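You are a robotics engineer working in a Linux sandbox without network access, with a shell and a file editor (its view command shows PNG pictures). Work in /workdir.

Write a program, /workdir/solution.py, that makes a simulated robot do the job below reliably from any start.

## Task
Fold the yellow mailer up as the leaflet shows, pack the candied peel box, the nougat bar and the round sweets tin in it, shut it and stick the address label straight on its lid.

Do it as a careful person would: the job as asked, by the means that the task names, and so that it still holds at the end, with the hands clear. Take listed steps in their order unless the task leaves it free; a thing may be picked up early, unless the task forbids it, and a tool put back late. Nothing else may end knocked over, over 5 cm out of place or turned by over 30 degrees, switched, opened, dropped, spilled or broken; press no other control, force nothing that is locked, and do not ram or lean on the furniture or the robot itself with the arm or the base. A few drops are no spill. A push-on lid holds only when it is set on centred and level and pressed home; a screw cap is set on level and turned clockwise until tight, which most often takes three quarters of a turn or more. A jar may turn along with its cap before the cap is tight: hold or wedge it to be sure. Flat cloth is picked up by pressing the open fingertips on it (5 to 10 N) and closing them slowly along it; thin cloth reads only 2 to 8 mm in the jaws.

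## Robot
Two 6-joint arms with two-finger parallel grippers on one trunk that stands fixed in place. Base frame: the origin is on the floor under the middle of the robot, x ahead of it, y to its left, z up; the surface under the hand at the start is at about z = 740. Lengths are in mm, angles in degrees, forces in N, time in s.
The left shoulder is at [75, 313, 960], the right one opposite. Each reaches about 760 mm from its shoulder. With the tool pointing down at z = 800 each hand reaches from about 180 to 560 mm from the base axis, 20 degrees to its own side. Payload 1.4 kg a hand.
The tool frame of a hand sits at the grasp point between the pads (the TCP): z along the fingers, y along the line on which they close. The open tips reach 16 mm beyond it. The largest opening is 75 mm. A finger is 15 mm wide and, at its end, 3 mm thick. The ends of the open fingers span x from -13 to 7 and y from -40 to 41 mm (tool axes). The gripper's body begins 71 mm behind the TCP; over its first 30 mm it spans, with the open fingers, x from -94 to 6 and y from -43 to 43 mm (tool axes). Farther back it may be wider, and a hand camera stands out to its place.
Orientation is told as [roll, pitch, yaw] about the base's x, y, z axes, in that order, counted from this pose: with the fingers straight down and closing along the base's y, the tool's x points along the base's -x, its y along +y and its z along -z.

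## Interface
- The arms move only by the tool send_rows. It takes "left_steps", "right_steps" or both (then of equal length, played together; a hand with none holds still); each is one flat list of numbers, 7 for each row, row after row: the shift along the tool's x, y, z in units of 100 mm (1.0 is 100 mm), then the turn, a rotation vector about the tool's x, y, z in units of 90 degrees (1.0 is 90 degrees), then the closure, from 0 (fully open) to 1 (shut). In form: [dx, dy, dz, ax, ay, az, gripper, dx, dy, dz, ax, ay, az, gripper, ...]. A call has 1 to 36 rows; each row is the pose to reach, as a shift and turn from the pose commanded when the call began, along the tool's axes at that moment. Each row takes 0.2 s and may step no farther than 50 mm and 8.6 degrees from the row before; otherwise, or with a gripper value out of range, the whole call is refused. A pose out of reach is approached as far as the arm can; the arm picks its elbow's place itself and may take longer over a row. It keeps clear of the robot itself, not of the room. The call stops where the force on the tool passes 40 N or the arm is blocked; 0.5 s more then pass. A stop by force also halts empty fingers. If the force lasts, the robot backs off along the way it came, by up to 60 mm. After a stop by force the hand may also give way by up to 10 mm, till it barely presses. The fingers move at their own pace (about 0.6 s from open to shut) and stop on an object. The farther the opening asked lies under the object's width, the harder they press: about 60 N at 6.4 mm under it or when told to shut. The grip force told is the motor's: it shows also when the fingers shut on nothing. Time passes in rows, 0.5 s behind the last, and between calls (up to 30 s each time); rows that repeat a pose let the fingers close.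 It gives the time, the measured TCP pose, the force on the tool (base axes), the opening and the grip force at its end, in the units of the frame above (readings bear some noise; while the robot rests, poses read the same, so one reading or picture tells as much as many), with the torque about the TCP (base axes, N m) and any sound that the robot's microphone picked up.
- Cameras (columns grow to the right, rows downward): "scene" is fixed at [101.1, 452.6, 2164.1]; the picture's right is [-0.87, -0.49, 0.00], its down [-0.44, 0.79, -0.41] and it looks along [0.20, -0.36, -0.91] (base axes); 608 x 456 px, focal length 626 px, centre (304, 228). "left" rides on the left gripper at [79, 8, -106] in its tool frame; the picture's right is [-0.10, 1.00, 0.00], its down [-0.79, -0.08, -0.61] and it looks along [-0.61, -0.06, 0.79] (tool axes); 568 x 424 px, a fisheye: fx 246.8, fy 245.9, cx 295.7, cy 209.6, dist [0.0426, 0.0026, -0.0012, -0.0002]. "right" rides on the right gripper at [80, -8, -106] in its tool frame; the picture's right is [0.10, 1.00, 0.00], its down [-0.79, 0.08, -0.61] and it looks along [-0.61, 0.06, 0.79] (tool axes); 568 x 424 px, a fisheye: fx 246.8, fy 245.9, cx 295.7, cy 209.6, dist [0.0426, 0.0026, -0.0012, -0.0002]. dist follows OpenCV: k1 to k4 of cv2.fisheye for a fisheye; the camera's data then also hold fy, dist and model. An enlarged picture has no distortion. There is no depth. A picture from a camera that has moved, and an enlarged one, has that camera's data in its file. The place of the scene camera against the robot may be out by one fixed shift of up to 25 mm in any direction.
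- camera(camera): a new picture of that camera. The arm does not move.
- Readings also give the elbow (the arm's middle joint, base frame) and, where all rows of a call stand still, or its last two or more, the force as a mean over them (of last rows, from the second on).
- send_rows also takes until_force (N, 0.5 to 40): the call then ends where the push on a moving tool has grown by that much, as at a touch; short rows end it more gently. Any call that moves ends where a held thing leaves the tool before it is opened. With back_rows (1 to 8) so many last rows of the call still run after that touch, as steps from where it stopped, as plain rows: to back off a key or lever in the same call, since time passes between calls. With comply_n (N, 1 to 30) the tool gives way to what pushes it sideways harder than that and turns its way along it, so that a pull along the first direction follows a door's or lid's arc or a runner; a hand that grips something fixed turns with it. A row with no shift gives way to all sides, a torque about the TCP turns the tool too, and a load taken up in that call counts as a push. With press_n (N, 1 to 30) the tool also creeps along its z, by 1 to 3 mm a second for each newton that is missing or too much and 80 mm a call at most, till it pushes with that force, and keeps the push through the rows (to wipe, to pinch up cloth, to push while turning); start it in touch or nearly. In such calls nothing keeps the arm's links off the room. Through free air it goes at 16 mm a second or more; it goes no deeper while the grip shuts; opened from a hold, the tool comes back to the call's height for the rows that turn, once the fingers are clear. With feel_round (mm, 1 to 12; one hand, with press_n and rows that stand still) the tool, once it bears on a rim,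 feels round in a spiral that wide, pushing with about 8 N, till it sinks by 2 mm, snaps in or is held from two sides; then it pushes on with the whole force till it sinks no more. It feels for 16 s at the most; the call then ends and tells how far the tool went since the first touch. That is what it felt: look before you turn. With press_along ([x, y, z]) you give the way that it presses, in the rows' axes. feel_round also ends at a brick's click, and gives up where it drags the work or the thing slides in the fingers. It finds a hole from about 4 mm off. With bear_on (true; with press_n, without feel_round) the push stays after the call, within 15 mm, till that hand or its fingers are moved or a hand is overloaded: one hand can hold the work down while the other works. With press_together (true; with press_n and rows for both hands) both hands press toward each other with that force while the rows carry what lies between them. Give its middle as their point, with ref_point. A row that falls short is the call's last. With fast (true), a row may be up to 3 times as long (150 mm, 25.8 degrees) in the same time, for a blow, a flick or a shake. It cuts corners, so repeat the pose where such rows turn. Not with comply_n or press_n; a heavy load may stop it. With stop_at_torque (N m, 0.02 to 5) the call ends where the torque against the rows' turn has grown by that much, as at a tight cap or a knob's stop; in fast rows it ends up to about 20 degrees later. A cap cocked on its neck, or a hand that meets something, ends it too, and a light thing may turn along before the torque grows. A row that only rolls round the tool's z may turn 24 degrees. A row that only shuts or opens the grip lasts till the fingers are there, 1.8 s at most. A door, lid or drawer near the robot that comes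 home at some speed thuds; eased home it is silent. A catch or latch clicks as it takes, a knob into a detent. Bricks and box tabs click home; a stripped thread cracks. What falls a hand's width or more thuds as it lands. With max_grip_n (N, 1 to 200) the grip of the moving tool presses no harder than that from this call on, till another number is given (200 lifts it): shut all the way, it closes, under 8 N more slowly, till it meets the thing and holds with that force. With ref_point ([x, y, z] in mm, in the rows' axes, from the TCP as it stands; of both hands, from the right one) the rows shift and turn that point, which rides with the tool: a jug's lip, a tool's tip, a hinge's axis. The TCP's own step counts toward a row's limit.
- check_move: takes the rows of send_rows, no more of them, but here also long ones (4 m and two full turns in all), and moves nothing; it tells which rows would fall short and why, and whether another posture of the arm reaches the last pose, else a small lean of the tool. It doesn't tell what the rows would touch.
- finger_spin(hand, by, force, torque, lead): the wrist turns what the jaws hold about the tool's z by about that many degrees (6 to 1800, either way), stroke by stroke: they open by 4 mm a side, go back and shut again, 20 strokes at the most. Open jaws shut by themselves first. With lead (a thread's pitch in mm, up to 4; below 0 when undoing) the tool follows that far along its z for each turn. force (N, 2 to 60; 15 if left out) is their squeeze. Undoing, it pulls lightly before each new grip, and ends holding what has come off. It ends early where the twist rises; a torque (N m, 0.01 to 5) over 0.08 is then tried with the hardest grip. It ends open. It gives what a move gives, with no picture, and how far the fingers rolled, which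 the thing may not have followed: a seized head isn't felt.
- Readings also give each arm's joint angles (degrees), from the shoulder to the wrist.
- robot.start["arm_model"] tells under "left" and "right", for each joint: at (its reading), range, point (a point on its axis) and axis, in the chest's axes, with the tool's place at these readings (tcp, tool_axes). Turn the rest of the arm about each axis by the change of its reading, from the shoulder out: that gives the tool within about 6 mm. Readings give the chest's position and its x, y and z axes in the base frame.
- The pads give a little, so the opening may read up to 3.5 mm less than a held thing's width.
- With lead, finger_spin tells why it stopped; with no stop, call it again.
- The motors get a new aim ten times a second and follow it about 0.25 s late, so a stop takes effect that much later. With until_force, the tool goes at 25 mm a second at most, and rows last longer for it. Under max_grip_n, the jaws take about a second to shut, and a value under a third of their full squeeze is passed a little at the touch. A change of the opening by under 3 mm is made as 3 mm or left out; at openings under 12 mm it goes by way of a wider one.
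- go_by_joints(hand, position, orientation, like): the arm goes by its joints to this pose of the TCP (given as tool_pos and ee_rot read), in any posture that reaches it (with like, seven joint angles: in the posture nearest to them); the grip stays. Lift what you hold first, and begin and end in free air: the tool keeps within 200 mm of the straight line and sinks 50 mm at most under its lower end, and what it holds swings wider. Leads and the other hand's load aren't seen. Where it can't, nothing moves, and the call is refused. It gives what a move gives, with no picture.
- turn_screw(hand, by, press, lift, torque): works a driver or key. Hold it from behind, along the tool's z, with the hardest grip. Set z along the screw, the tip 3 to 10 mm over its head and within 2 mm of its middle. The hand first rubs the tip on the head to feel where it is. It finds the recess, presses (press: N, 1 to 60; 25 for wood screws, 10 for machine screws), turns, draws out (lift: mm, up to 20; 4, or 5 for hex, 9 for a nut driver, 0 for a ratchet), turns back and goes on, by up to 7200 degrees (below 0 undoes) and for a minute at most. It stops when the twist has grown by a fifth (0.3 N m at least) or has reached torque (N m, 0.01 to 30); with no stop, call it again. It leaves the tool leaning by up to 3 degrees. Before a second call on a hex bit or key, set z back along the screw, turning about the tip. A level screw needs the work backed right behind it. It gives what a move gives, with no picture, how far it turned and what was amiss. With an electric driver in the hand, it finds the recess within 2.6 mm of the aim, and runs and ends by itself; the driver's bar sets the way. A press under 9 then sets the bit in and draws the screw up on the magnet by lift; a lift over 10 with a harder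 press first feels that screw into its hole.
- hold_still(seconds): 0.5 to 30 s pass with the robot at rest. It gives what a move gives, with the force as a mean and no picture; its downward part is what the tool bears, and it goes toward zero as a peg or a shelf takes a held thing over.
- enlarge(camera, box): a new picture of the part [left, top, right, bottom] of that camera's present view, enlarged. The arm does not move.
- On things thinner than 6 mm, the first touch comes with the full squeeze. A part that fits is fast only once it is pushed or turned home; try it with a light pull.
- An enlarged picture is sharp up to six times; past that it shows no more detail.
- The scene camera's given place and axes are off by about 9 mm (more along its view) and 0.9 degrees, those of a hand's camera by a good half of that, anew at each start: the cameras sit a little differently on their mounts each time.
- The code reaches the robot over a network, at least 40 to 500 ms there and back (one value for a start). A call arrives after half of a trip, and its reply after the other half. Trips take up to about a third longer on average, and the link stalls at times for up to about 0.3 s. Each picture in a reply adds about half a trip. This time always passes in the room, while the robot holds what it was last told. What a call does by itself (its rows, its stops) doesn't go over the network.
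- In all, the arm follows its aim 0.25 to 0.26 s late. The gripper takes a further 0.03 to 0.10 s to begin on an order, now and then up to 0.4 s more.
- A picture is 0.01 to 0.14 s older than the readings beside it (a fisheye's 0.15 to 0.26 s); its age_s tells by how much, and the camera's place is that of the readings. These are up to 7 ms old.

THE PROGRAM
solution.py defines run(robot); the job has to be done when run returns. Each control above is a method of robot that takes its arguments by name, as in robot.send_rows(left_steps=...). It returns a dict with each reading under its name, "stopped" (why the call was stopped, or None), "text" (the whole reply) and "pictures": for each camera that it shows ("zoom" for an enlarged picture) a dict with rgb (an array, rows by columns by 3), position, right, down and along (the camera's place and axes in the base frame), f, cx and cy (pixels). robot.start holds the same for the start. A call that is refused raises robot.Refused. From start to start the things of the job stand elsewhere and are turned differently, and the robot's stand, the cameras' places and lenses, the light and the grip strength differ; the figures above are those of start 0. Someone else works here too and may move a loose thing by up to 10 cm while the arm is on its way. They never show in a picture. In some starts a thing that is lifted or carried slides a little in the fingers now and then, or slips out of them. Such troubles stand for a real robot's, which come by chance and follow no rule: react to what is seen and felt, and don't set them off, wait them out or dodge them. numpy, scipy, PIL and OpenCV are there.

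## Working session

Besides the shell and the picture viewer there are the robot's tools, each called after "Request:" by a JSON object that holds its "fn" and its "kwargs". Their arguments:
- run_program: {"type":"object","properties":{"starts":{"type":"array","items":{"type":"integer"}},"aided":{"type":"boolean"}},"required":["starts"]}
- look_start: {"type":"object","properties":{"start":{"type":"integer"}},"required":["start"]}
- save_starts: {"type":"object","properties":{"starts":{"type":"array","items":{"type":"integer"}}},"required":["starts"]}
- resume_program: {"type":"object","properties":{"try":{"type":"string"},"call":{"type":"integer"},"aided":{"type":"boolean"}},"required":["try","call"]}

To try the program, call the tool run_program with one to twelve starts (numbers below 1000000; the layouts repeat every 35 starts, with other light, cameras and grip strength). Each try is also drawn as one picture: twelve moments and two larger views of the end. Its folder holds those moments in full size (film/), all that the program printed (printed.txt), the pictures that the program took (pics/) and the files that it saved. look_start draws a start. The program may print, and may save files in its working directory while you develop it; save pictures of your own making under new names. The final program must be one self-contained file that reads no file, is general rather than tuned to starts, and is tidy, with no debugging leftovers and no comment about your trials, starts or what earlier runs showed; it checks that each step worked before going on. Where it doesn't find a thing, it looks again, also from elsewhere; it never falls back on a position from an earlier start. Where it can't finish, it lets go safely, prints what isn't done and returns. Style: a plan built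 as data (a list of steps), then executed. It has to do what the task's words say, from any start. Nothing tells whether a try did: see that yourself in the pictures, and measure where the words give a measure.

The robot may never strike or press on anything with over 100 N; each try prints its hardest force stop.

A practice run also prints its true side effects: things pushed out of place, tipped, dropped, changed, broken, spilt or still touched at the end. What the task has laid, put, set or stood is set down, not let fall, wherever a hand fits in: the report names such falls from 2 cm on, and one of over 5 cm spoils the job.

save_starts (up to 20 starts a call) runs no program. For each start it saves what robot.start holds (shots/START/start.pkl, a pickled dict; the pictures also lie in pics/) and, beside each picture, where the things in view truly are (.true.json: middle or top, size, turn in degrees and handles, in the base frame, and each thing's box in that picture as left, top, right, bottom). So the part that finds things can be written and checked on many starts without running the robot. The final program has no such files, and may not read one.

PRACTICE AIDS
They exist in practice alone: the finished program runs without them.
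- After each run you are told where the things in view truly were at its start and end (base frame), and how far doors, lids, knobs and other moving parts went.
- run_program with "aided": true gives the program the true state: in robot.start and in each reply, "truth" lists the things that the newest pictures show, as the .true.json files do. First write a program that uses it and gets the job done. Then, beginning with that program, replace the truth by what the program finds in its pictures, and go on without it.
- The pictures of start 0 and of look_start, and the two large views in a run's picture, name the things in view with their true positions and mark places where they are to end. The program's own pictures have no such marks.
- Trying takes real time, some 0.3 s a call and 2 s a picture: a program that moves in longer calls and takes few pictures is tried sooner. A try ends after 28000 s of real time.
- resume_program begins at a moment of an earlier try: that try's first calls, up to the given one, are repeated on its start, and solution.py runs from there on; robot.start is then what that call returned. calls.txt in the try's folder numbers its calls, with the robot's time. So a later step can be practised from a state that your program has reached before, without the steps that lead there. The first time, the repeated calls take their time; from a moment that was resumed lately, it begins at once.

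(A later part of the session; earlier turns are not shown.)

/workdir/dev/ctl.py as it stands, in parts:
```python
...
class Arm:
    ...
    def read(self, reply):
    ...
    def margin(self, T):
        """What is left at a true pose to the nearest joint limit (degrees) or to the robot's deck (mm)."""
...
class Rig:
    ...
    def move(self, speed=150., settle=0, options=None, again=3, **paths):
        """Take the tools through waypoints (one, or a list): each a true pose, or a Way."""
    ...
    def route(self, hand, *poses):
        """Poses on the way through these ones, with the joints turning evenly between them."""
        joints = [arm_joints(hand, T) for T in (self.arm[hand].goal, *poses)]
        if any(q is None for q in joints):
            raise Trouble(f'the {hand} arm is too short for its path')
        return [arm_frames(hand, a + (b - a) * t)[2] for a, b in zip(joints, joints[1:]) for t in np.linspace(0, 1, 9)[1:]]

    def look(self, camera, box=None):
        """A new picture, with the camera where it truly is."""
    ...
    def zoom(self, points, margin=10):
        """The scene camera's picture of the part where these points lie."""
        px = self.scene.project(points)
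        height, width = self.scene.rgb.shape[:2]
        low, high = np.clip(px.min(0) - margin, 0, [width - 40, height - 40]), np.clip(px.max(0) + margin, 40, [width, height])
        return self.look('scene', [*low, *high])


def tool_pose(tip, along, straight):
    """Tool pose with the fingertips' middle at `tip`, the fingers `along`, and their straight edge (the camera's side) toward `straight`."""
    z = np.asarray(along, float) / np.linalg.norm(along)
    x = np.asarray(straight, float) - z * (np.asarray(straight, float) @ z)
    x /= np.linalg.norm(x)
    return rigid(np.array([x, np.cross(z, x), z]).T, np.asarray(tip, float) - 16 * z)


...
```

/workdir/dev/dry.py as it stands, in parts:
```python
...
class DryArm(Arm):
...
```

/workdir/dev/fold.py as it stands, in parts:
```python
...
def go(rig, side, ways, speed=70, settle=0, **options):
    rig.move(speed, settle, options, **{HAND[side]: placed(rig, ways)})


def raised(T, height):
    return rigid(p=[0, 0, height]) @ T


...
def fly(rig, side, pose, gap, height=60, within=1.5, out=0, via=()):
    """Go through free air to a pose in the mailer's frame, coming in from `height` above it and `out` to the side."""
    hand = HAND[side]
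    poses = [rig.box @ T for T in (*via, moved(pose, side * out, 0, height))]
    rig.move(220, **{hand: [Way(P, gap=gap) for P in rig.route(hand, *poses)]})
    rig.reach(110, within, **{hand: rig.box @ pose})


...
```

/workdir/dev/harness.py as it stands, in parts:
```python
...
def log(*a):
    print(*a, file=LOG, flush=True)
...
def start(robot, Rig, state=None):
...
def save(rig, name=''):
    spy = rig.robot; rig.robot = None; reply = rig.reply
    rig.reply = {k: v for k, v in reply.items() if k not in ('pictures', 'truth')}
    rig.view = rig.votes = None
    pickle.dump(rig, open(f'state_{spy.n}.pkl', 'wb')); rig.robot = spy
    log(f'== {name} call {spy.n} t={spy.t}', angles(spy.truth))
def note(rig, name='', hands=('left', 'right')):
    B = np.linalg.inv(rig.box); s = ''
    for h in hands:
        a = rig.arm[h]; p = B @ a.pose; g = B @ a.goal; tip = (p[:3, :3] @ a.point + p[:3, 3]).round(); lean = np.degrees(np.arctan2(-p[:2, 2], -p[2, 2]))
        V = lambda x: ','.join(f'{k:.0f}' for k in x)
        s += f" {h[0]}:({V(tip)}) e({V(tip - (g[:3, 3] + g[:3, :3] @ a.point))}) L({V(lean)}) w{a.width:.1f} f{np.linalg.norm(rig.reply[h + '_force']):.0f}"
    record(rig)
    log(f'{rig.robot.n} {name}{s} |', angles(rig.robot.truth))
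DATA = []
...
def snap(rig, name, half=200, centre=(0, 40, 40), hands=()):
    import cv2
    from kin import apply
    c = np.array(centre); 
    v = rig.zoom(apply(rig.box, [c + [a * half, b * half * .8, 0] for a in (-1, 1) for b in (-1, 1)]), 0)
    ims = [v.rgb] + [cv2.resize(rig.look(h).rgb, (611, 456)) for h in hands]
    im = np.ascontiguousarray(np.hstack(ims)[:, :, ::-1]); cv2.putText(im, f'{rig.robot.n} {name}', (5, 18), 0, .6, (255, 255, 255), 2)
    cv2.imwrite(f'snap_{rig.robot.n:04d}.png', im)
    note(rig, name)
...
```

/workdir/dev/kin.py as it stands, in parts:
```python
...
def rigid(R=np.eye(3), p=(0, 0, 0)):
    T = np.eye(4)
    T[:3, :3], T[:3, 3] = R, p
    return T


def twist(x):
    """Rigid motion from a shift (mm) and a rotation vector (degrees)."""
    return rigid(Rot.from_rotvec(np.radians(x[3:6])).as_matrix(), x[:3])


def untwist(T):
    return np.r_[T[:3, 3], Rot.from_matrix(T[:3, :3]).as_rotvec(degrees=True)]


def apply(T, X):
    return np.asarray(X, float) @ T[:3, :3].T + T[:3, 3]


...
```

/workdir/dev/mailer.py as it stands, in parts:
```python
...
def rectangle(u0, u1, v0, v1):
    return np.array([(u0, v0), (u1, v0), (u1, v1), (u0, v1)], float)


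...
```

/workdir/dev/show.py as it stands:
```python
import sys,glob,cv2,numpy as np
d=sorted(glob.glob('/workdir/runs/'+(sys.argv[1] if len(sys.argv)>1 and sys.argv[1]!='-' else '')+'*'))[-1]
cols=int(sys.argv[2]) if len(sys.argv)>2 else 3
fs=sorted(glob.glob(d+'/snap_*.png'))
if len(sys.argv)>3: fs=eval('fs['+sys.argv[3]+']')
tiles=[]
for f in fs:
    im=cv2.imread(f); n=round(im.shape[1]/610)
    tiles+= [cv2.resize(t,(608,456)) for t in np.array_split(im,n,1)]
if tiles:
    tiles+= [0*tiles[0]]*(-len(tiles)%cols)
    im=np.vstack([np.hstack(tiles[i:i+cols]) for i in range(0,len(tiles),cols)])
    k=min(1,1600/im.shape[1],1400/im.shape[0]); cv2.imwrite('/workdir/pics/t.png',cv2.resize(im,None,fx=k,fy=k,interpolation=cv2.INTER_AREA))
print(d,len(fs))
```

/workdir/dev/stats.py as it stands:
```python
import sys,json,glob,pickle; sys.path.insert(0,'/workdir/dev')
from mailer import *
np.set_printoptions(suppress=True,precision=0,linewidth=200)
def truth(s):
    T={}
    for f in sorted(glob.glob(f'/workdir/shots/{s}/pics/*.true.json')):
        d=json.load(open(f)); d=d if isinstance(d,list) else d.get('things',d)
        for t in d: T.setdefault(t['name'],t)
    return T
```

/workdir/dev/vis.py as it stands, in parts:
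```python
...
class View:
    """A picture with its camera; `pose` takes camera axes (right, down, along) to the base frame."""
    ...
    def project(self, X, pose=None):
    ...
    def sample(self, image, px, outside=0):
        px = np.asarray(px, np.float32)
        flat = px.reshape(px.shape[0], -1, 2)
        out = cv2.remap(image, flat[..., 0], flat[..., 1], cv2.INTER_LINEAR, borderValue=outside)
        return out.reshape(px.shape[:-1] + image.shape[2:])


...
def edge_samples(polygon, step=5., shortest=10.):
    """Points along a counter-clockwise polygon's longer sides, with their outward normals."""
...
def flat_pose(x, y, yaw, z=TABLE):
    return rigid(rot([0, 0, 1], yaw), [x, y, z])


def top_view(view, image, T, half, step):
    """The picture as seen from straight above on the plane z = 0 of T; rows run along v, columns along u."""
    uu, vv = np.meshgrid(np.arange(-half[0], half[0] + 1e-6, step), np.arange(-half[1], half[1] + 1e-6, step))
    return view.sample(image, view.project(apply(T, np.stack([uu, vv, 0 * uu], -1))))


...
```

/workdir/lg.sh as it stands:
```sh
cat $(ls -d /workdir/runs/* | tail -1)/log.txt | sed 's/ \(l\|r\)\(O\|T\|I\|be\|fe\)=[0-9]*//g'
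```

```bash
cd /workdir; sh lg.sh | sed 's/ r:([^|]*|/ |/' | cut -c1-230; python3 dev/show.py - 3
```

```text
clicks 2
325 bend 20 F [ 0. -2.  0.] l:(-1,31,154) e(-6,2,-1) L(-29,-6) w0.0 f6 | F=90 box=408,23,-87,t0 lW=93 lid=17 rW=84 tuck flap=89
326 bend 20 F [ 0.8 -2.2 -0.3] l:(-0,31,154) e(-5,2,-1) L(-29,-6) w0.0 f3 | F=90 box=408,23,-87,t0 lW=93 lid=17 rW=84 tuck flap=89
327 bend 42 F [ 0.8 -2.2 -0.3] l:(4,6,141) e(-1,5,1) L(-30,-9) w0.0 f4 | box=408,23,-87,t0 lW=93 lid=36 rW=88 tuck flap=88
328 bend 62 F [ 0.8 -2.2 -0.3] l:(5,-15,119) e(0,3,1) L(-30,-9) w0.0 f4 | F=90 box=408,23,-87,t0 lW=93 lid=58 rW=89 tuck flap=88
329 tipped l:(5,-15,119) e(0,3,1) L(-30,-9) w0.0 f4 | F=90 box=408,23,-87,t0 lW=93 lid=58 rW=89 tuck flap=88
330 off l:(6,20,185) e(1,4,6) L(-31,-10) w0.0 f2 | B=91 F=90 box=408,23,-87,t0 lid=32 rW=88 tuck flap=88
==  call 330 t=836.4 B=91 F=90 box=408,23,-87,t0 lid=32 rW=88 tuck flap=88
334 astride l:(5,-19,134) e(0,-0,-1) L(-30,-0) w74.5 f1 | box=408,23,-87,t0 lW=93 lid=32 rW=88 tuck flap=88
335 pinched l:(5,-14,121) e(0,-8,-4) L(-30,-13) w34.7 f3 | F=90 box=408,23,-87,t0 lW=93 lid=45 rW=88 tuck flap=122
336 lid 47 l:(5,-18,114) e(0,-5,-2) L(-30,-20) w34.7 f2 | F=90 box=408,23,-87,t0 lW=93 lid=51 rW=88 tuck flap=122
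337 lid 55 l:(5,-22,105) e(-0,-4,-1) L(-30,-29) w34.7 f2 | F=90 box=408,23,-87,t0 lW=93 lid=59 rW=89 tuck flap=123
338 lid 63 l:(6,-26,94) e(1,-4,-2) L(-30,-37) w34.7 f4 | F=90 box=408,23,-87,t0 lW=93 lid=66 rW=89 tuck flap=123
339 63 l:(6,-26,94) e(1,-4,-2) L(-30,-37) w34.7 f4 | F=90 box=408,23,-87,t0 lW=93 lid=66 rW=89 tuck flap=123
340 opened l:(5,-39,102) e(0,3,1) L(-30,-9) w65.9 f1 | F=90 box=408,23,-87,t0 lW=93 lid=62 rW=89 tuck flap=108
341 lid 75 l:(4,-47,90) e(-1,4,-2) L(-30,-4) w74.9 f3 | F=90 box=408,23,-87,t0 lW=93 lid=74 rW=89 tuck flap=102
342 lid 83 l:(5,-49,82) e(-0,4,-0) L(-30,-4) w74.9 f4 | F=90 box=408,23,-87,t0 lW=93 lid=83 rW=89 tuck flap=96
343 lid 90 l:(4,-50,74) e(-1,3,0) L(-30,-4) w74.9 f5 | F=89 box=408,23,-87,t0 lid=89 rW=89 tuck flap=90
344 press 6 l:(5,-50,72) e(0,3,-2) L(-30,-4) w74.9 f8 | F=89 box=408,23,-87,t0 lid=92 rW=89 tuck flap=89
345 press 12 l:(6,-49,74) e(1,4,0) L(-30,-4) w74.9 f6 | F=89 box=408,23,-87,t0 lid=92 rW=89 tuck flap=89
346 press 20 l:(7,-48,76) e(2,5,2) L(-31,-4) w74.9 f14 | F=89 box=408,23,-87,t0 lid=92 rW=89 tuck flap=89
348 shut l:(4,-58,142) e(-1,-4,-4) L(-29,1) w74.9 f2 | B=91 F=89 box=408,23,-87,t0 lid=90 rW=89 tuck flap=89
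==  call 348 t=872.9 B=91 F=89 box=408,23,-87,t0 lid=90 rW=89 tuck flap=89
351 end l:(-455,-159,222) e(0,5,2) L(0,-0) w74.9 f2 | box=408,24,-87,t0
==  call 351 t=880.3 box=408,24,-87,t0
/workdir/runs/046_start14 3
```

View /workdir/pics/t.png

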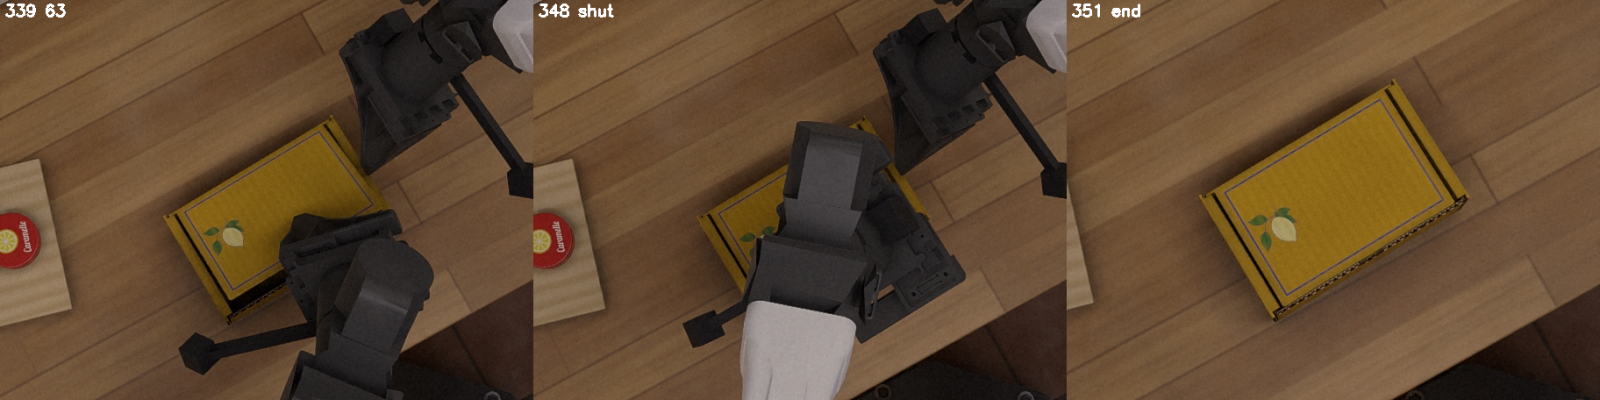

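```bash
cd /workdir
python3 - <<'E'
import sys; sys.path.insert(0,'dev')
from stats import *
T=truth(14)
for k,v in T.items():
    if 'label' in k or k in('candied peel box','nougat bar','round sweets tin','order board','yellow mailer inside'): print(v)
print([k for k in T if 'mailer' not in k])
for s in range(20):
    T=truth(s); l=T.get('address label'); f=T.get('label feeder')
    print(s, l and (l['centre'],l['yaw'],l['size']), f and (f['centre'],f['yaw'],f['size']))
E
cat > solution.py <<'E'
import sys; sys.path.insert(0,'/workdir/dev')
from lid import *
from harness import *
def run(robot):
    rig=start(robot,Rig,('046',351))
    try:
        c=np.array([432,-424,815.]); ims=[]
        ims.append(rig.zoom([c+[a*90+30,b*80,0] for a in(-1,1) for b in (-1,1)],0).rgb)
        for tip,al,st in (([330,-424,880],[.2,0,-1],[-1,0,0]),([400,-300,850],[0,-.75,-1],[0,1,0]),([385,-300,835],[0,-1.1,-1],[0,1,0])):
            T=tool_pose(tip,al,st); log(rig.arm['right'].margin(T))
            if rig.arm['right'].margin(T)>5:
                rig.move(150,3,right=rig.route('right',raised(T,30),T)); v=rig.look('right'); p=v.project(c+[-10,0,-10]); 
                ims.append(rig.look('right',[max(p[0]-80,0),max(p[1]-60,0),min(p[0]+80,568),min(p[1]+60,424)]).rgb)
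        for i,im in enumerate(ims): cv2.imwrite(f'snap_{i}.png',cv2.resize(im[:,:,::-1],(608,456)))
        log([t for t in rig.robot.truth if 'label' in t['name']])
    except Exception:
        log(traceback.format_exc())
E
```

```text
{'name': 'candied peel box', 'centre': [536.0, 330.0, 757.0], 'size': [76.0, 50.0, 17.0], 'yaw': -19.0, 'tilt': 0, 'foot_top_z': [749.0, 766.0]}
{'name': 'yellow mailer inside', 'top': [439.0, -54.0, 743.0], 'size': [132.0, 81.0], 'yaw': -87.0}
{'name': 'nougat bar', 'centre': [556.0, 408.0, 757.0], 'size': [100.0, 34.0, 17.0], 'yaw': -12.0, 'tilt': 0, 'foot_top_z': [749.0, 766.0], 'box': [223, 239, 240, 282]}
{'name': 'round sweets tin', 'centre': [516.0, 253.0, 757.0], 'size': [53.0, 53.0, 17.0], 'yaw': -15.0, 'tilt': 0, 'foot_top_z': [749.0, 766.0], 'box': [136, 238, 163, 263]}
{'name': 'address label', 'centre': [438.0, -421.0, 815.0], 'size': [60.0, 80.0, 0.0], 'yaw': -90.0, 'tilt': 0, 'foot_top_z': [814.0, 816.0]}
['candied peel box', 'nougat bar', 'round sweets tin', 'address label']
0 ([373.0, -462.0, 815.0], -88.0, [60.0, 80.0, 0.0]) None
1 ([409.0, -397.0, 815.0], -105.0, [60.0, 80.0, 0.0]) None
2 ([364.0, -429.0, 815.0], -81.0, [60.0, 80.0, 0.0]) None
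3 ([469.0, -386.0, 815.0], -90.0, [60.0, 80.0, 0.0]) ([512.0, -386.0, 777.0], -90.0, [120.0, 118.0, 75.0])
4 ([332.0, -235.0, 815.0], -85.0, [60.0, 80.0, 0.0]) ([375.0, -231.0, 777.0], -85.0, [120.0, 118.0, 75.0])
5 ([383.0, -334.0, 815.0], -84.0, [60.0, 80.0, 0.0]) None
6 ([416.0, -367.0, 815.0], -83.0, [60.0, 80.0, 0.0]) None
7 ([446.0, -431.0, 815.0], -78.0, [60.0, 80.0, 0.0]) ([488.0, -422.0, 777.0], -78.0, [120.0, 118.0, 75.0])
8 ([448.0, -449.0, 815.0], -55.0, [60.0, 80.0, 0.0]) ([483.0, -425.0, 777.0], -55.0, [120.0, 118.0, 75.0])
9 ([381.0, -294.0, 815.0], -79.0, [60.0, 80.0, 0.0]) ([423.0, -286.0, 777.0], -79.0, [120.0, 118.0, 75.0])
10 ([345.0, -496.0, 815.0], -62.0, [60.0, 80.0, 0.0]) None
11 ([335.0, -306.0, 815.0], -115.0, [60.0, 80.0, 0.0]) None
12 ([327.0, -414.0, 815.0], -68.0, [60.0, 80.0, 0.0]) None
13 ([346.0, -302.0, 815.0], -90.0, [60.0, 80.0, 0.0]) ([389.0, -302.0, 777.0], -90.0, [120.0, 118.0, 75.0])
14 ([438.0, -421.0, 815.0], -90.0, [60.0, 80.0, 0.0]) None
15 ([343.0, -397.0, 815.0], -119.0, [60.0, 80.0, 0.0]) None
16 ([276.0, -376.0, 815.0], -100.0, [60.0, 80.0, 0.0]) None
17 ([287.0, -336.0, 815.0], -120.0, [60.0, 80.0, 0.0]) None
18 ([371.0, -424.0, 815.0], -82.0, [60.0, 80.0, 0.0]) ([413.0, -418.0, 777.0], -82.0, [120.0, 118.0, 75.0])
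19 ([437.0, -338.0, 815.0], -95.0, [60.0, 80.0, 0.0]) ([480.0, -342.0, 777.0], -95.0, [120.0, 118.0, 75.0])
```

Request:
{"fn": "resume_program", "kwargs": {"try": "046_start14", "call": 351, "aided": true}}

```text
start 14: the program ran to its end; ended at 892 s after 7 calls; force stops 0; side effects: none; picture: runs/047_start14/film.png
truly, at the start (base frame, mm): yellow mailer middle [435.0, -54.0, 741.0], turned -87.0 degrees; candied peel box middle [536.0, 330.0, 757.0], turned -19.0 degrees; yellow mailer inside top [439.0, -54.0, 743.0], turned -87.0 degrees; nougat bar middle [556.0, 408.0, 757.0], turned -12.0 degrees; round sweets tin middle [516.0, 253.0, 757.0], turned -15.0 degrees; address label middle [438.0, -421.0, 815.0], turned -90.0 degrees; yellow mailer right front ear middle [352.0, -168.0, 741.0], turned to -0.0 degrees (shut 90.0, open 0.0); yellow mailer front wall middle [345.0, -59.0, 741.0], turned to 0.0 degrees (shut 90.0, open 0.0); yellow mailer right outer wall middle [442.0, -179.0, 741.0], turned to -0.0 degrees (shut 90.0, open 0.0); yellow mailer right wall top middle [444.0, -219.0, 741.0], turned to 0.0 degrees (shut 90.0, open 0.0); yellow mailer left front ear middle [340.0, 50.0, 741.0], turned to -0.0 degrees (shut 90.0, open 0.0); yellow mailer right inner wall middle [446.0, -258.0, 741.0], turned to 0.0 degrees (shut 90.0, open 0.0); yellow mailer right back ear middle [530.0, -158.0, 741.0], turned to 0.0 degrees (shut 90.0, open 0.0); yellow mailer back wall middle [525.0, -49.0, 741.0], turned to -0.0 degrees (shut 90.0, open 0.0); yellow mailer left outer wall middle [428.0, 70.0, 741.0], turned to -0.0 degrees (shut 90.0, open 0.0); yellow mailer left wall top middle [426.0, 110.0, 741.0], turned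 to 0.0 degrees (shut 90.0, open 0.0)
truly, at the end (base frame, mm): yellow mailer middle [408.0, 24.0, 741.0], turned -87.0 degrees; candied peel box middle [536.0, 330.0, 757.0], turned -19.0 degrees; nougat bar middle [556.0, 408.0, 757.0], turned -12.0 degrees; round sweets tin middle [516.0, 253.0, 757.0], turned -15.0 degrees; address label middle [438.0, -421.0, 815.0], turned -90.0 degrees; label feeder middle [481.0, -421.0, 777.0], turned -90.0 degrees; yellow mailer right wall top middle [412.0, -62.0, 815.0], turned to 82.2 degrees (shut 90.0, open 0.0); yellow mailer right outer wall middle [412.0, -65.0, 778.0], turned to 89.7 degrees (shut 90.0, open 0.0); yellow mailer right inner wall middle [412.0, -58.0, 780.0], turned to 97.2 degrees (shut 90.0, open 0.0); yellow mailer right lid wing middle [413.0, -54.0, 786.0], turned to 89.2 degrees (shut 90.0, open 0.0); yellow mailer lid middle [408.0, 24.0, 813.0], turned to 90.1 degrees (shut 90.0, open 0.0); yellow mailer tuck flap middle [356.0, 21.0, 779.0], turned to 89.6 degrees (shut 90.0, open 0.0); yellow mailer front wall middle [353.0, 21.0, 778.0], turned to 89.3 degrees (shut 90.0, open 0.0); yellow mailer back wall middle [461.0, 26.0, 778.0], turned to 91.0 degrees (shut 90.0, open 0.0); blue t-shirt middle [741.0, -401.0, 776.0], its own corners (two of the hem, then the upper outer ends) [[662.0, -405.0, 745.0], [734.0, -397.0, 745.0], [790.0, -499.0, 745.0], [686.0, -324.0, 745.0]], the middle of its top edge [825.0, -424.0, 749.0], 20% lying open; t-shirt basket middle [738.0, -410.0, 775.0], turned -90.0 degrees
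truly, parts that move: yellow mailer right front ear turns from 90 (shut) to 0 (open) degrees: -0 at the start, -0 to -0 on the way, -0 at the end; yellow mailer front wall turns from 90 (shut) to 0 (open) degrees: 0 at the start, 0 to 89.8 on the way, 89.3 at the end; yellow mailer right outer wall turns from 90 (shut) to 0 (open) degrees: -0 at the start, -0 to 89.7 on the way, 89.7 at the end; yellow mailer right wall top turns from 90 (shut) to 0 (open) degrees: 0 at the start, 0 to 82.2 on the way, 82.2 at the end; yellow mailer left front ear turns from 90 (shut) to 0 (open) degrees: -0 at the start, -0 to 89.5 on the way, 89.5 at the end; yellow mailer right inner wall turns from 90 (shut) to 0 (open) degrees: 0 at the start, 0 to 97.2 on the way, 97.2 at the end; yellow mailer right back ear turns from 90 (shut) to 0 (open) degrees: 0 at the start, 0 to 0 on the way, 0 at the end; yellow mailer back wall turns from 90 (shut) to 0 (open) degrees: -0 at the start, -0 to 91.1 on the way, 91 at the end
```

```bash
cd /workdir; sh lg.sh | cut -c1-700; python3 dev/show.py - 2
```

```text
42.65285844634875
14.113290029469226
3.6511550653914213
[{'name': 'address label', 'centre': [438.0, -421.0, 815.0], 'size': [60.0, 80.0, 0.0], 'yaw': -90.0, 'tilt': 0, 'foot_top_z': [814.0, 816.0]}, {'name': 'label feeder', 'centre': [481.0, -421.0, 777.0], 'size': [120.0, 118.0, 75.0], 'yaw': -90.0, 'tilt': 0, 'foot_top_z': [740.0, 815.0]}]
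/workdir/runs/047_start14 3
```

View /workdir/pics/t.png

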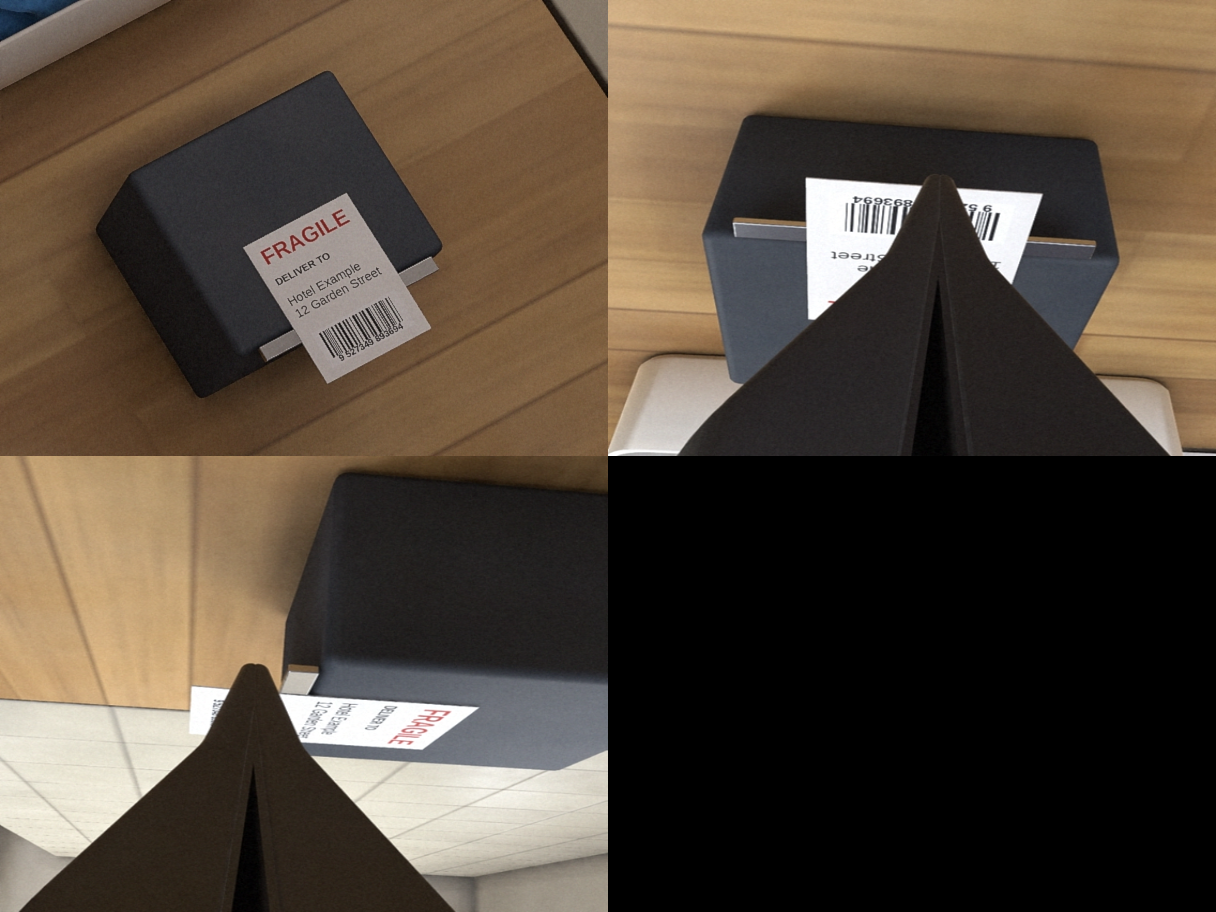

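```bash
cd /workdir/dev; cat > /tmp/l.py <<'E'
import sys; sys.path.insert(0,'/workdir/dev')
from dry import *
from stats import truth
def G(psi,beta,cam,depth=10):
    R=rot([1,0,0],-beta)@rot([0,0,1],psi)
    return tool_pose([0,-40+depth,0],R@[0,1,0],R@[cam,0,0])
arms={h:DryArm(h) for h in HANDS}
for s in range(20):
    l=truth(s)['address label']; L=flat_pose(l['centre'][0],l['centre'][1],l['yaw'],815)
    out=[]
    for h in HANDS:
        for cam in (1,-1):
            row=[]
            for psi in (-60,-30,0,30,60):
                ok=[b for b in range(0,91,5) if min(arms[h].margin(L@rigid(p=[0,d,0])@G(psi,b,cam)) for d in (0,-20))>6]
                row.append(f'{ok[0]:2d}' if ok else ' -')
            out.append(h[0]+str(cam)+':'+' '.join(row))
    print(f"{s:2d}",l['centre'][:2],l['yaw'],' | '.join(out))
for x in (400,440):
  L=flat_pose(x+3,0,-90,822)
  for h in HANDS:
    for cam in (1,-1):
        print(x,h,cam,[ (lambda ok: (ok[0],ok[-1]) if ok else None)([b for b in range(0,91,5) if arms[h].margin(L@G(psi,b,cam))>6]) for psi in (-60,-30,0,30,60)])
E
python3 /tmp/l.py
```

```text
 0 [373.0, -462.0] -88.0 l1: -  -  -  -  - | l-1: -  -  -  -  - | r1:65 75  -  -  - | r-1:80 70 35 10  -
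 1 [409.0, -397.0] -105.0 l1: -  0  -  -  - | l-1: 0  -  -  -  - | r1:15 40 60 60  - | r-1: - 60 60 35 15
 2 [364.0, -429.0] -81.0 l1: -  -  -  -  - | l-1: -  -  -  -  - | r1:75 80  -  5  - | r-1:85 75 35 10  -
 3 [469.0, -386.0] -90.0 l1: -  -  -  -  - | l-1: -  -  -  -  - | r1:10 40 50  -  - | r-1:30 50 40 10 30
 4 [332.0, -235.0] -85.0 l1: -  -  -  -  - | l-1:65 60  -  -  - | r1:50 65 75 80  - | r-1: -  - 80 70 45
 5 [383.0, -334.0] -84.0 l1: 0  -  -  -  - | l-1:45  -  -  -  - | r1:20 65 70  -  - | r-1: - 70 65 30 25
 6 [416.0, -367.0] -83.0 l1: 0  -  -  -  - | l-1: 0  -  -  -  - | r1:20 65 65  -  - | r-1:60 65 50 10  -
 7 [446.0, -431.0] -78.0 l1: -  -  -  -  - | l-1: -  -  -  -  - | r1:35 60  -  -  - | r-1:65 55 15 10  -
 8 [448.0, -449.0] -55.0 l1: -  -  -  -  - | l-1: -  -  -  -  - | r1: -  -  -  -  - | r-1:80 15 10  -  -
 9 [381.0, -294.0] -79.0 l1: 0  -  -  -  - | l-1:50  -  -  -  - | r1:25 65 70  - 10 | r-1: - 70 65 30 20
10 [345.0, -496.0] -62.0 l1: -  -  -  -  - | l-1: -  -  -  -  - | r1: -  -  -  -  - | r-1: - 50 10  -  -
11 [335.0, -306.0] -115.0 l1: 0  -  -  -  - | l-1: 0 60  -  -  - | r1:45 45 65 85 85 | r-1: -  - 80 85 85
12 [327.0, -414.0] -68.0 l1: -  -  -  -  - | l-1: -  -  -  -  - | r1: -  -  - 10  - | r-1: - 85 55 20  -
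13 [346.0, -302.0] -90.0 l1: 0  -  -  -  - | l-1:55 50  -  -  - | r1:45 60 75 75  - | r-1: - 75 75 55 45
14 [438.0, -421.0] -90.0 l1: -  -  -  -  - | l-1: -  -  -  -  - | r1:20 55 55  -  - | r-1:50 60 40  5  -
15 [343.0, -397.0] -119.0 l1: 0  0  -  -  - | l-1: 0  -  -  -  - | r1:20 40 70 75  - | r-1: 5  - 75 70 50
16 [276.0, -376.0] -100.0 l1: -  -  -  -  - | l-1:75  -  -  -  - | r1:55 90  -  -  - | r-1: - 90  - 45 50
17 [287.0, -336.0] -120.0 l1: 0  -  -  -  - | l-1:70  -  -  -  - | r1:45 45 80  -  - | r-1: -  -  -  -  -
18 [371.0, -424.0] -82.0 l1: -  -  -  -  - | l-1: -  -  -  -  - | r1:70 80  -  -  - | r-1:85 75 40 10  -
19 [437.0, -338.0] -95.0 l1: 0  0  -  -  - | l-1: 0 25  -  -  - | r1:20 35 60 55  - | r-1: - 55 60 30 20
400 left 1 [(35, 45), (35, 35), None, None, None]
400 left -1 [(40, 90), (35, 90), (35, 90), (20, 55), None]
400 right 1 [None, (20, 55), (35, 90), (35, 90), (40, 90)]
400 right -1 [None, None, None, (35, 35), (35, 45)]
440 left 1 [(30, 45), (25, 40), None, None, None]
440 left -1 [(30, 90), (25, 90), (20, 90), (10, 50), None]
440 right 1 [None, (10, 50), (20, 90), (25, 90), (30, 90)]
440 right -1 [None, None, None, (25, 40), (30, 45)]
```

```bash
cd /workdir/dev; cat > things.py <<'E'
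from mailer import *

LABEL, LABEL_HEIGHT = rectangle(-30, 30, -40, 40), 75.


def match(field, step, parts, turns):
    """Where a figure fits a top view best: the score, its middle (from the view's middle) and its turn. Each part is an outline with a weight."""
    size = int(max(np.abs(outline).max() for outline, _ in parts) * 1.42 / step) + 2
    best = (-np.inf,)
    for turn in turns:
        figure, taken = np.zeros((2, 2 * size + 1, 2 * size + 1), np.float32)
        for outline, weight in parts:
            corners = outline @ rot([0, 0, 1], turn)[:2, :2].T / step + size
            shape = cv2.fillPoly(np.zeros_like(figure), [np.round(corners * 16).astype(np.int32)], 1, shift=4) * (1 - taken)
            figure, taken = figure + weight * shape / shape.sum(), taken + shape
        _, top, _, at = cv2.minMaxLoc(cv2.filter2D(field, -1, figure, borderType=cv2.BORDER_REPLICATE))
        best = max(best, (top, *((np.array(at) - (np.array(field.shape[::-1]) - 1) / 2) * step), turn))
    return best


def fit_outline(view, image, T, outline, spread, reaches=(8, 4, 2)):
    """Move a flat outline from pose T onto the edges of a patch that is bright in `image`; `spread` tells how far each of the
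    six ways may go. Gives the pose and the share of the outline that was met."""
    p, n, _ = edge_samples(outline, 2.5, 0.)
    X, N, spread, x = np.c_[p, 0 * p[:, 0]], np.c_[n, 0 * n[:, 0]], np.array(spread, float), np.zeros(6)
    for reach in reaches:
        pose, ts = T @ twist(x * spread), np.arange(-reach - 1.5, reach + 1.51, 0.25)
        values = view.sample(image, view.project(apply(pose, X[:, None] + ts[None, :, None] * N[:, None])))
        drop = values[:, 3:-9] - values[:, 9:-3]
        k = np.argmax(drop, 1).clip(1, drop.shape[1] - 2)
        a, b, c = (drop[np.arange(len(k)), k + i] for i in (-1, 0, 1))
        t = ts[k + 6] + 0.125 * np.clip((a - c) / np.minimum(a - 2 * b + c, -1e-6), -2, 2)
        ok = (b > 0.35 * np.percentile(b, 80)) & (b >= np.maximum(a, c))
        edge = view.project(apply(pose, X + t[:, None] * N))[ok]
        along = (view.project(apply(pose, X + np.cross([0, 0, 1], N))) - view.project(apply(pose, X)))[ok]
        across = along[:, ::-1] * [1, -1] / np.sum(along ** 2, 1, keepdims=True)
        fit = least_squares(lambda x: np.r_[np.sum((view.project(apply(T @ twist(x * spread), X[ok])) - edge) * across, 1), x * 0.5],
                            x, loss='cauchy', f_scale=reach / 4, max_nfev=8)
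        x = fit.x
    return T @ twist(x * spread), np.sum(np.abs(fit.fun[:-6]) < 0.8) / len(X)


def whiteness(view, at):
    """How white each pixel is, with print of a few millimetres painted over."""
    size = int(2.5 * view.f[0] / np.linalg.norm(at - view.pose[:3, 3])) * 2 + 3
    white = cv2.GaussianBlur(view.rgb.astype(np.float32), (0, 0), 0.7).min(2)
    return cv2.morphologyEx(white, cv2.MORPH_CLOSE, cv2.getStructuringElement(cv2.MORPH_ELLIPSE, (size, size)))


def spot_label(view):
    """The label's rough pose in a wide picture: a white sheet with its far part on the dark feeder."""
    middle = flat_pose(400, -380, 0, TABLE + LABEL_HEIGHT)
    field = top_view(view, np.log(whiteness(view, middle[:3, 3]) + 15), middle, (260, 260), 3.)
    score, x, y, yaw = match(field, 3., [(rectangle(-26, 26, -36, 36), 1.), (rectangle(-50, 50, -12, 90), -0.7), (rectangle(-42, 42, -52, -24), -0.3)], range(-150, -29, 4))
    return middle @ flat_pose(x, y, yaw, 0), score


def find_label(rig):
    pose, score = spot_label(rig.look('scene'))
    view = rig.zoom(apply(pose, np.c_[LABEL * 1.5, np.zeros(4)]))
    return fit_outline(view, whiteness(view, pose[:3, 3]), pose, LABEL, [10, 10, 0, 0, 0, 8])
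E
cat > /tmp/v.py <<'E'
import sys; sys.path.insert(0,'/workdir/dev')
from things import *
from stats import truth
import pickle,time
ims=[]
for s in range(20):
    st=pickle.load(open(f'/workdir/shots/{s}/start.pkl','rb')); v=View(st['pictures']['scene']); t=time.time()
    T,sc=spot_label(v); l=truth(s)['address label']
    T2,q=fit_outline(v,whiteness(v,T[:3,3]),T,LABEL,[10,10,0,0,0,8])
    print(s,f'{sc:.2f}',T[:2,3]-l['centre'][:2],T2[:2,3]-l['centre'][:2],round(np.degrees(np.arctan2(T2[1,0],T2[0,0]))-l['yaw']),f'{q:.2f} {time.time()-t:.1f}')
    im=v.rgb[:,:,::-1].copy(); cv2.polylines(im,[np.round(v.project(apply(T,np.c_[LABEL,np.zeros(4)]))).astype(np.int32)],True,(0,0,255)); ims.append(cv2.resize(im,(400,300)))
cv2.imwrite('/workdir/pics/t.png',np.vstack([np.hstack(ims[i:i+4]) for i in range(0,20,4)]))
E
python3 /tmp/v.py
```

```text
0 0.82 [  4. 110.] [  3. 110.] -50 0.35 0.1
1 2.27 [ 154. -192.] [ 154. -190.] -54 0.21 0.1
2 0.66 [-130.  -84.] [-130.  -81.] -62 0.30 0.1
3 1.77 [-262. -116.] [-260. -113.] -43 0.29 0.1
4 3.43 [   4. -270.] [   6. -268.] -58 0.33 0.1
5 1.39 [-242. -252.] [-239. -249.] -75 0.05 0.1
6 1.95 [-240. -180.] [-242. -183.] -67 0.06 0.1
7 0.66 [-18. -20.] [-18. -19.] -1 0.82 0.1
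8 0.75 [4. 2.] [3. 0.] 0 0.76 0.1
9 2.27 [ 278. -310.] [ 279. -311.] -73 0.13 0.1
10 0.67 [74. 46.] [73. 45.] -3 0.31 0.1
11 2.56 [ 244. -214.] [ 241. -211.] -25 0.21 0.1
12 0.69 [ 2. 98.] [-2. 98.] -68 0.29 0.1
13 2.72 [ 182. -226.] [ 178. -227.] -38 0.23 0.1
14 1.38 [-298. -134.] [-306. -130.] -34 0.29 0.1
15 0.90 [-10.  -8.] [-12. -10.] 0 0.79 0.1
16 0.63 [102. 180.] [101. 180.] 48 0.25 0.1
17 2.49 [  96. -240.] [  95. -239.] -28 0.21 0.1
18 3.13 [-102.  -78.] [-102.  -76.] -79 0.32 0.1
19 0.83 [-14.  28.] [-13.  29.] -1 0.84 0.1
```

View /workdir/pics/t.png

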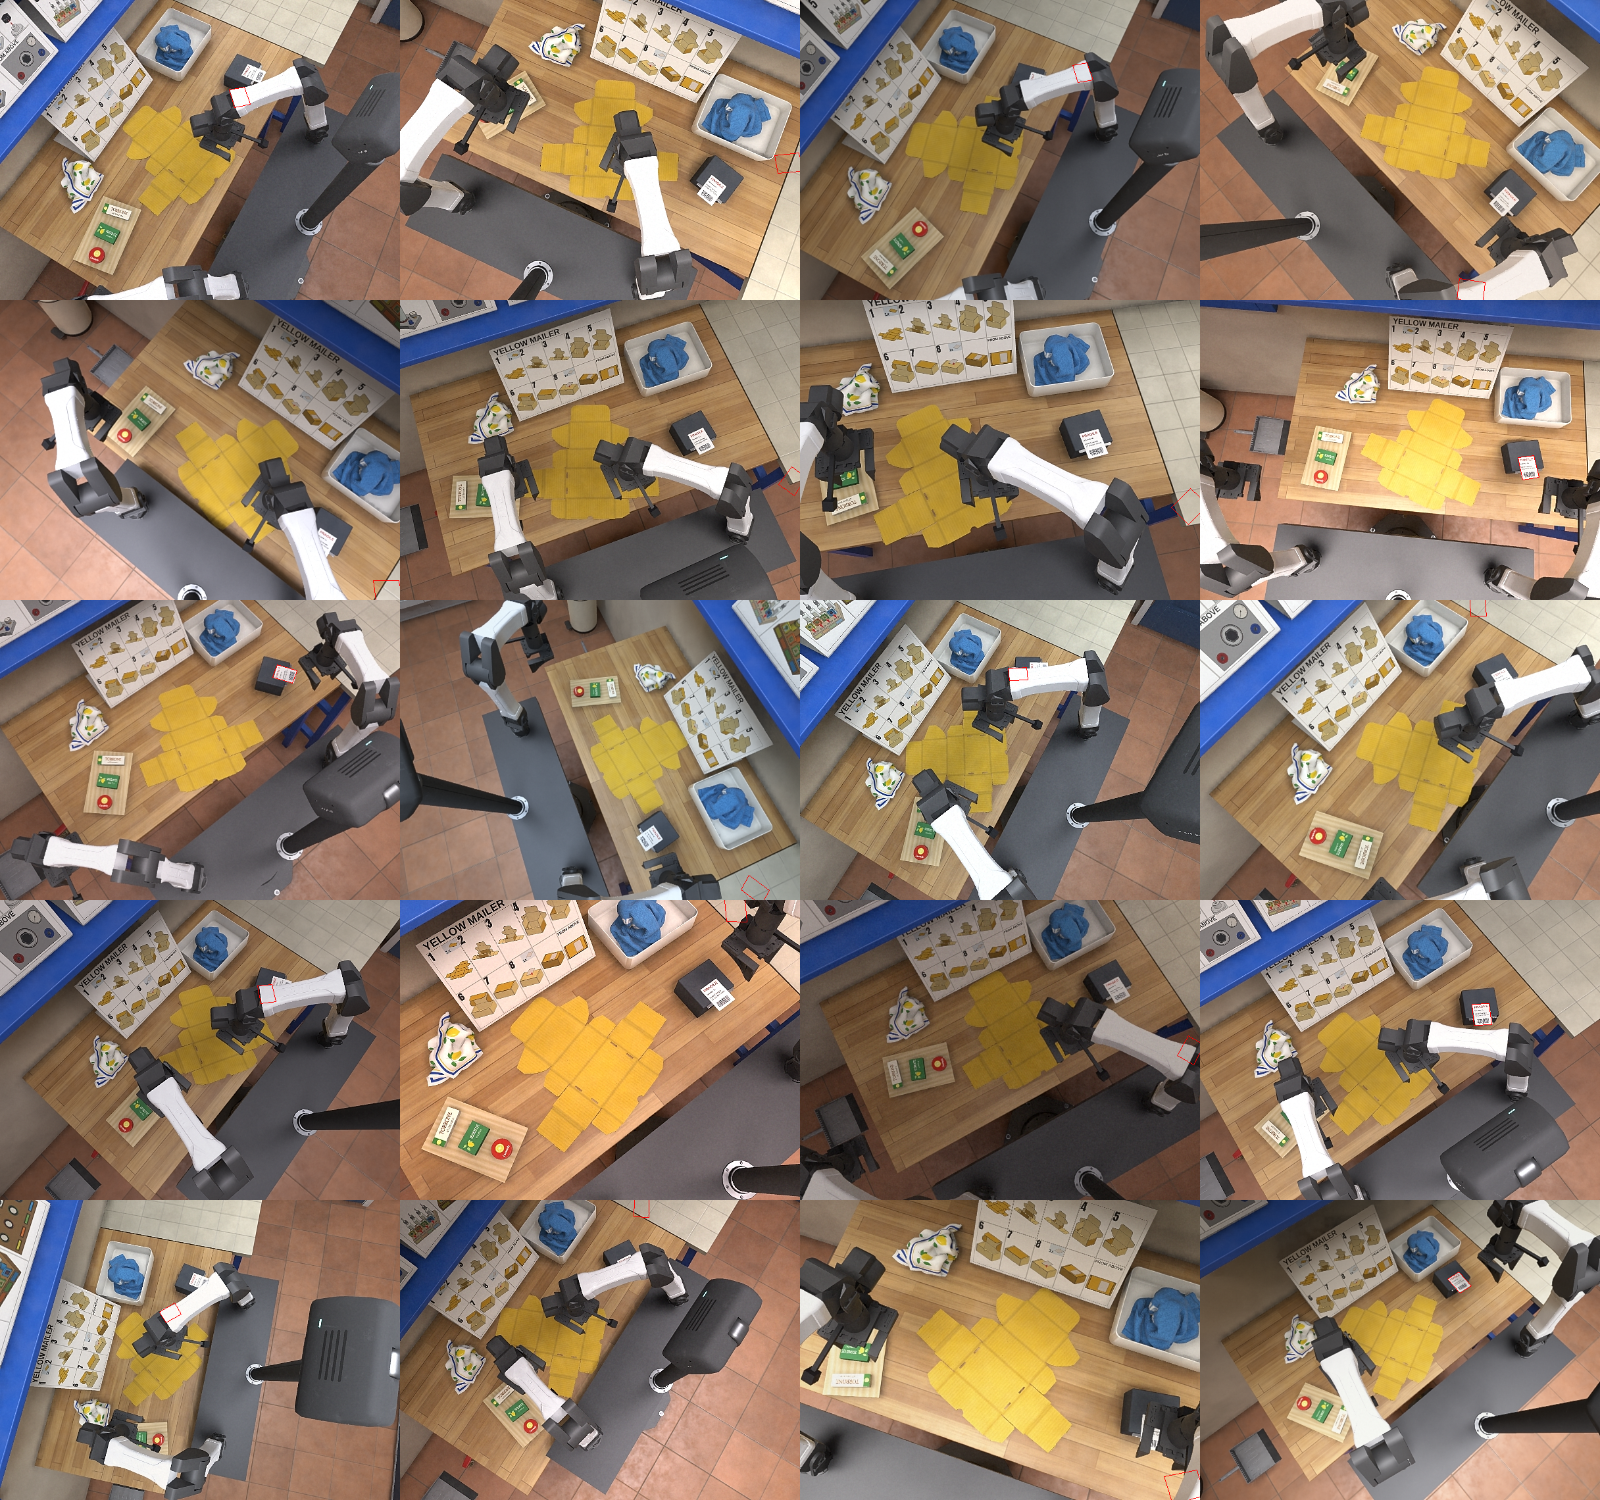

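```bash
cd /workdir/dev; python3 - <<'E'
s=open('things.py').read()
a=s.index('def match'); b=s.index('def fit_outline')
s=s[:a]+'''def match(field, step, inside, around, turns):
    """Where a top view is highest within one outline against the highest of the outlines round it:
    the lead, the place (from the view's middle) and the turn."""
    size = int(max(np.abs(outline).max() for outline in around) * 1.42 / step) + 2

    def mean(outline, turn):
        corners = outline @ rot([0, 0, 1], turn)[:2, :2].T / step + size
        shape = cv2.fillPoly(np.zeros((2 * size + 1,) * 2, np.float32), [np.round(corners * 16).astype(np.int32)], 1, shift=4)
        return cv2.filter2D(field, -1, shape / shape.sum(), borderType=cv2.BORDER_REPLICATE)
    best = (-np.inf,)
    for turn in turns:
        _, top, _, at = cv2.minMaxLoc(np.min([mean(o, turn) for o in inside], 0) - np.max([mean(o, turn) for o in around], 0))
        best = max(best, (top, *((np.array(at) - (np.array(field.shape[::-1]) - 1) / 2) * step), turn))
    return best


'''+s[b:]
s=s.replace('''    score, x, y, yaw = match(field, 3., [(rectangle(-26, 26, -36, 36), 1.), (rectangle(-50, 50, -12, 90), -0.7), (rectangle(-42, 42, -52, -24), -0.3)], range(-150, -29, 4))''',
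'''    score, x, y, yaw = match(field, 3., [rectangle(-26, 0, -12, 36), rectangle(0, 26, -12, 36), rectangle(-26, 26, -36, -12)],
                             [rectangle(-52, -34, -10, 44), rectangle(34, 52, -10, 44), rectangle(-45, 45, 45, 85)], range(-150, -29, 4))''')
open('things.py','w').write(s)
E
sed -i '$d' /tmp/v.py; python3 /tmp/v.py
```

```text
0 0.78 [ 10. 104.] [  7. 110.] -40 0.11 0.5
1 0.85 [-40. 220.] [-45. 226.] -37 0.17 0.5
2 0.48 [32. 62.] [26. 63.] 16 0.12 0.5
3 0.77 [20. -2.] [12. -2.] 0 0.95 0.5
4 0.94 [ 232. -122.] [ 241. -130.] -65 0.21 0.5
5 0.92 [ -2. -20.] [ -9. -22.] 0 0.70 0.5
6 0.91 [-14.  28.] [-20.  27.] -1 0.62 0.5
7 0.69 [-12. -20.] [-18. -19.] -1 0.78 0.5
8 0.82 [10.  4.] [ 3. -0.] 0 0.71 0.5
9 1.11 [ -16. -198.] [ -14. -196.] -32 0.29 0.5
10 0.76 [74. 48.] [76. 43.] -9 0.15 0.5
11 0.84 [-12. -10.] [-12. -12.] 2 0.43 0.5
12 0.59 [-0. 90.] [-0. 82.] 20 0.12 0.5
13 1.01 [ 176. -238.] [ 175. -230.] -38 0.24 0.5
14 0.79 [  8. -24.] [  3. -24.] 0 0.60 0.5
15 0.93 [ -8. -12.] [-12. -10.] 0 0.79 0.5
16 0.82 [8. 4.] [7. 4.] 1 0.58 0.5
17 0.78 [304. -90.] [301. -84.] 29 0.29 0.5
18 0.81 [220.  -8.] [214. -15.] -74 0.19 0.5
19 0.86 [-12.  32.] [-13.  29.] -1 0.88 0.5
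```

```bash
cd /workdir/dev; cat > label.py <<'E'
from lid import *
from things import *


def label_hand(v, z, pitch, gap, turn=0., camera=1, u=0.):
    """The jaws astride the label's end, with the tip of the lower finger's pad at this place."""
    R = rot([1, 0, 0], -pitch) @ rot([0, 0, 1], turn)
    return Way(tool_pose([u, v, z] + R @ [0, 0, gap / 2], R @ [0, 1, 0], R @ [camera, 0, 0]), gap=gap)


def see_label(rig, hand):
    view = rig.look(hand)
    return view, *fit_outline(view, whiteness(view, rig.box[:3, 3]), rig.box, LABEL, [6, 6, 4, 0, 0, 3])
E
cd ..; cat > solution.py <<'E'
import sys; sys.path.insert(0,'/workdir/dev')
from label import *
from harness import *
def lab(rig):
    return [(t['centre'],t['yaw'],t['tilt'],t['size'],t['foot_top_z']) for t in rig.robot.truth if t['name']=='address label']
def pics(rig,name,c,left=True):
    ims=[rig.zoom([c+[a*60,b*50,0] for a in(-1,1) for b in (-1,1)],0).rgb]; l=lab(rig)
    for h,w in (('right',110),('left',50))[:1+left]:
        arm=rig.arm[h]; v=rig.look(h) if not hasattr(rig,'v'+h) else getattr(rig,'v'+h); setattr(rig,'v'+h,v); p=v.project(c,arm.pose@arm.told_mount@arm.mount)
        p=np.clip(p,[w,w*.75],[568-w,424-w*.75]); ims.append(rig.look(h,[p[0]-w,p[1]-w*.75,p[0]+w,p[1]+w*.75]).rgb)
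    im=np.ascontiguousarray(np.hstack([cv2.resize(i,(608,456)) for i in ims])[:,:,::-1]); cv2.putText(im,f'{rig.robot.n} {name}',(5,18),0,.6,(255,255,255),2)
    cv2.imwrite(f'snap_{rig.robot.n:04d}.png',im); note(rig,name,['right']); log('    ',l)
def run(robot):
    rig=start(robot,Rig,('046',351))
    try:
        L,q=find_label(rig); log(L[:3,3],np.degrees(np.arctan2(L[1,0],L[0,0])),q,lab(rig)); rig.box=L; c=apply(L,[0,-15,10])
        T=tool_pose([330,-110,900],[.25,-1,-.1],[0,0,1]); T=tool_pose([370,-70,880],[0,-1,-1.0],[0,0,1]); log(rig.arm['left'].margin(T))
        rig.move(200,left=rig.route('left',T))
        arm=rig.arm['right']; arm.point=TIP; P=60
        fly(rig,1,label_hand(-75,5,P,30).pose,30,50,1.5)
        v,L2,q=see_label(rig,'right'); log('hand',untwist(inv(L)@L2),q)
        im=v.rgb[:,:,::-1].copy(); cv2.polylines(im,[np.round(v.project(apply(L2,np.c_[LABEL,np.zeros(4)]))).astype(np.int32)],True,(0,0,255)); cv2.imwrite('hand.png',im)
        if q>.4: rig.box=L2
        rig.reach(40,1,right=rig.box@label_hand(-45,-8,P,30).pose); save(rig)
        go(rig,1,[label_hand(-36,-8,P,30)],20,3); pics(rig,'under',c)
        go(rig,1,[label_hand(-35,-2,P,30),label_hand(-31,5,P,24),label_hand(-27,9,P,16)],20,3); pics(rig,'lifted',c)
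        go(rig,1,[label_hand(-27,9,P,0)],20,6,max_grip_n=20); pics(rig,'shut',c); s=(rig.vleft,rig.vright); del rig.vleft,rig.vright; save(rig); rig.vleft,rig.vright=s
        go(rig,1,[label_hand(-20,35,P,0)],25,3); pics(rig,'up',c)
        go(rig,1,[label_hand(-20,90,P,0)],35,3); pics(rig,'up',c+[0,0,45]); del rig.vleft,rig.vright; save(rig)
    except Exception:
        log(traceback.format_exc())
E
```

```text
(no output)
```

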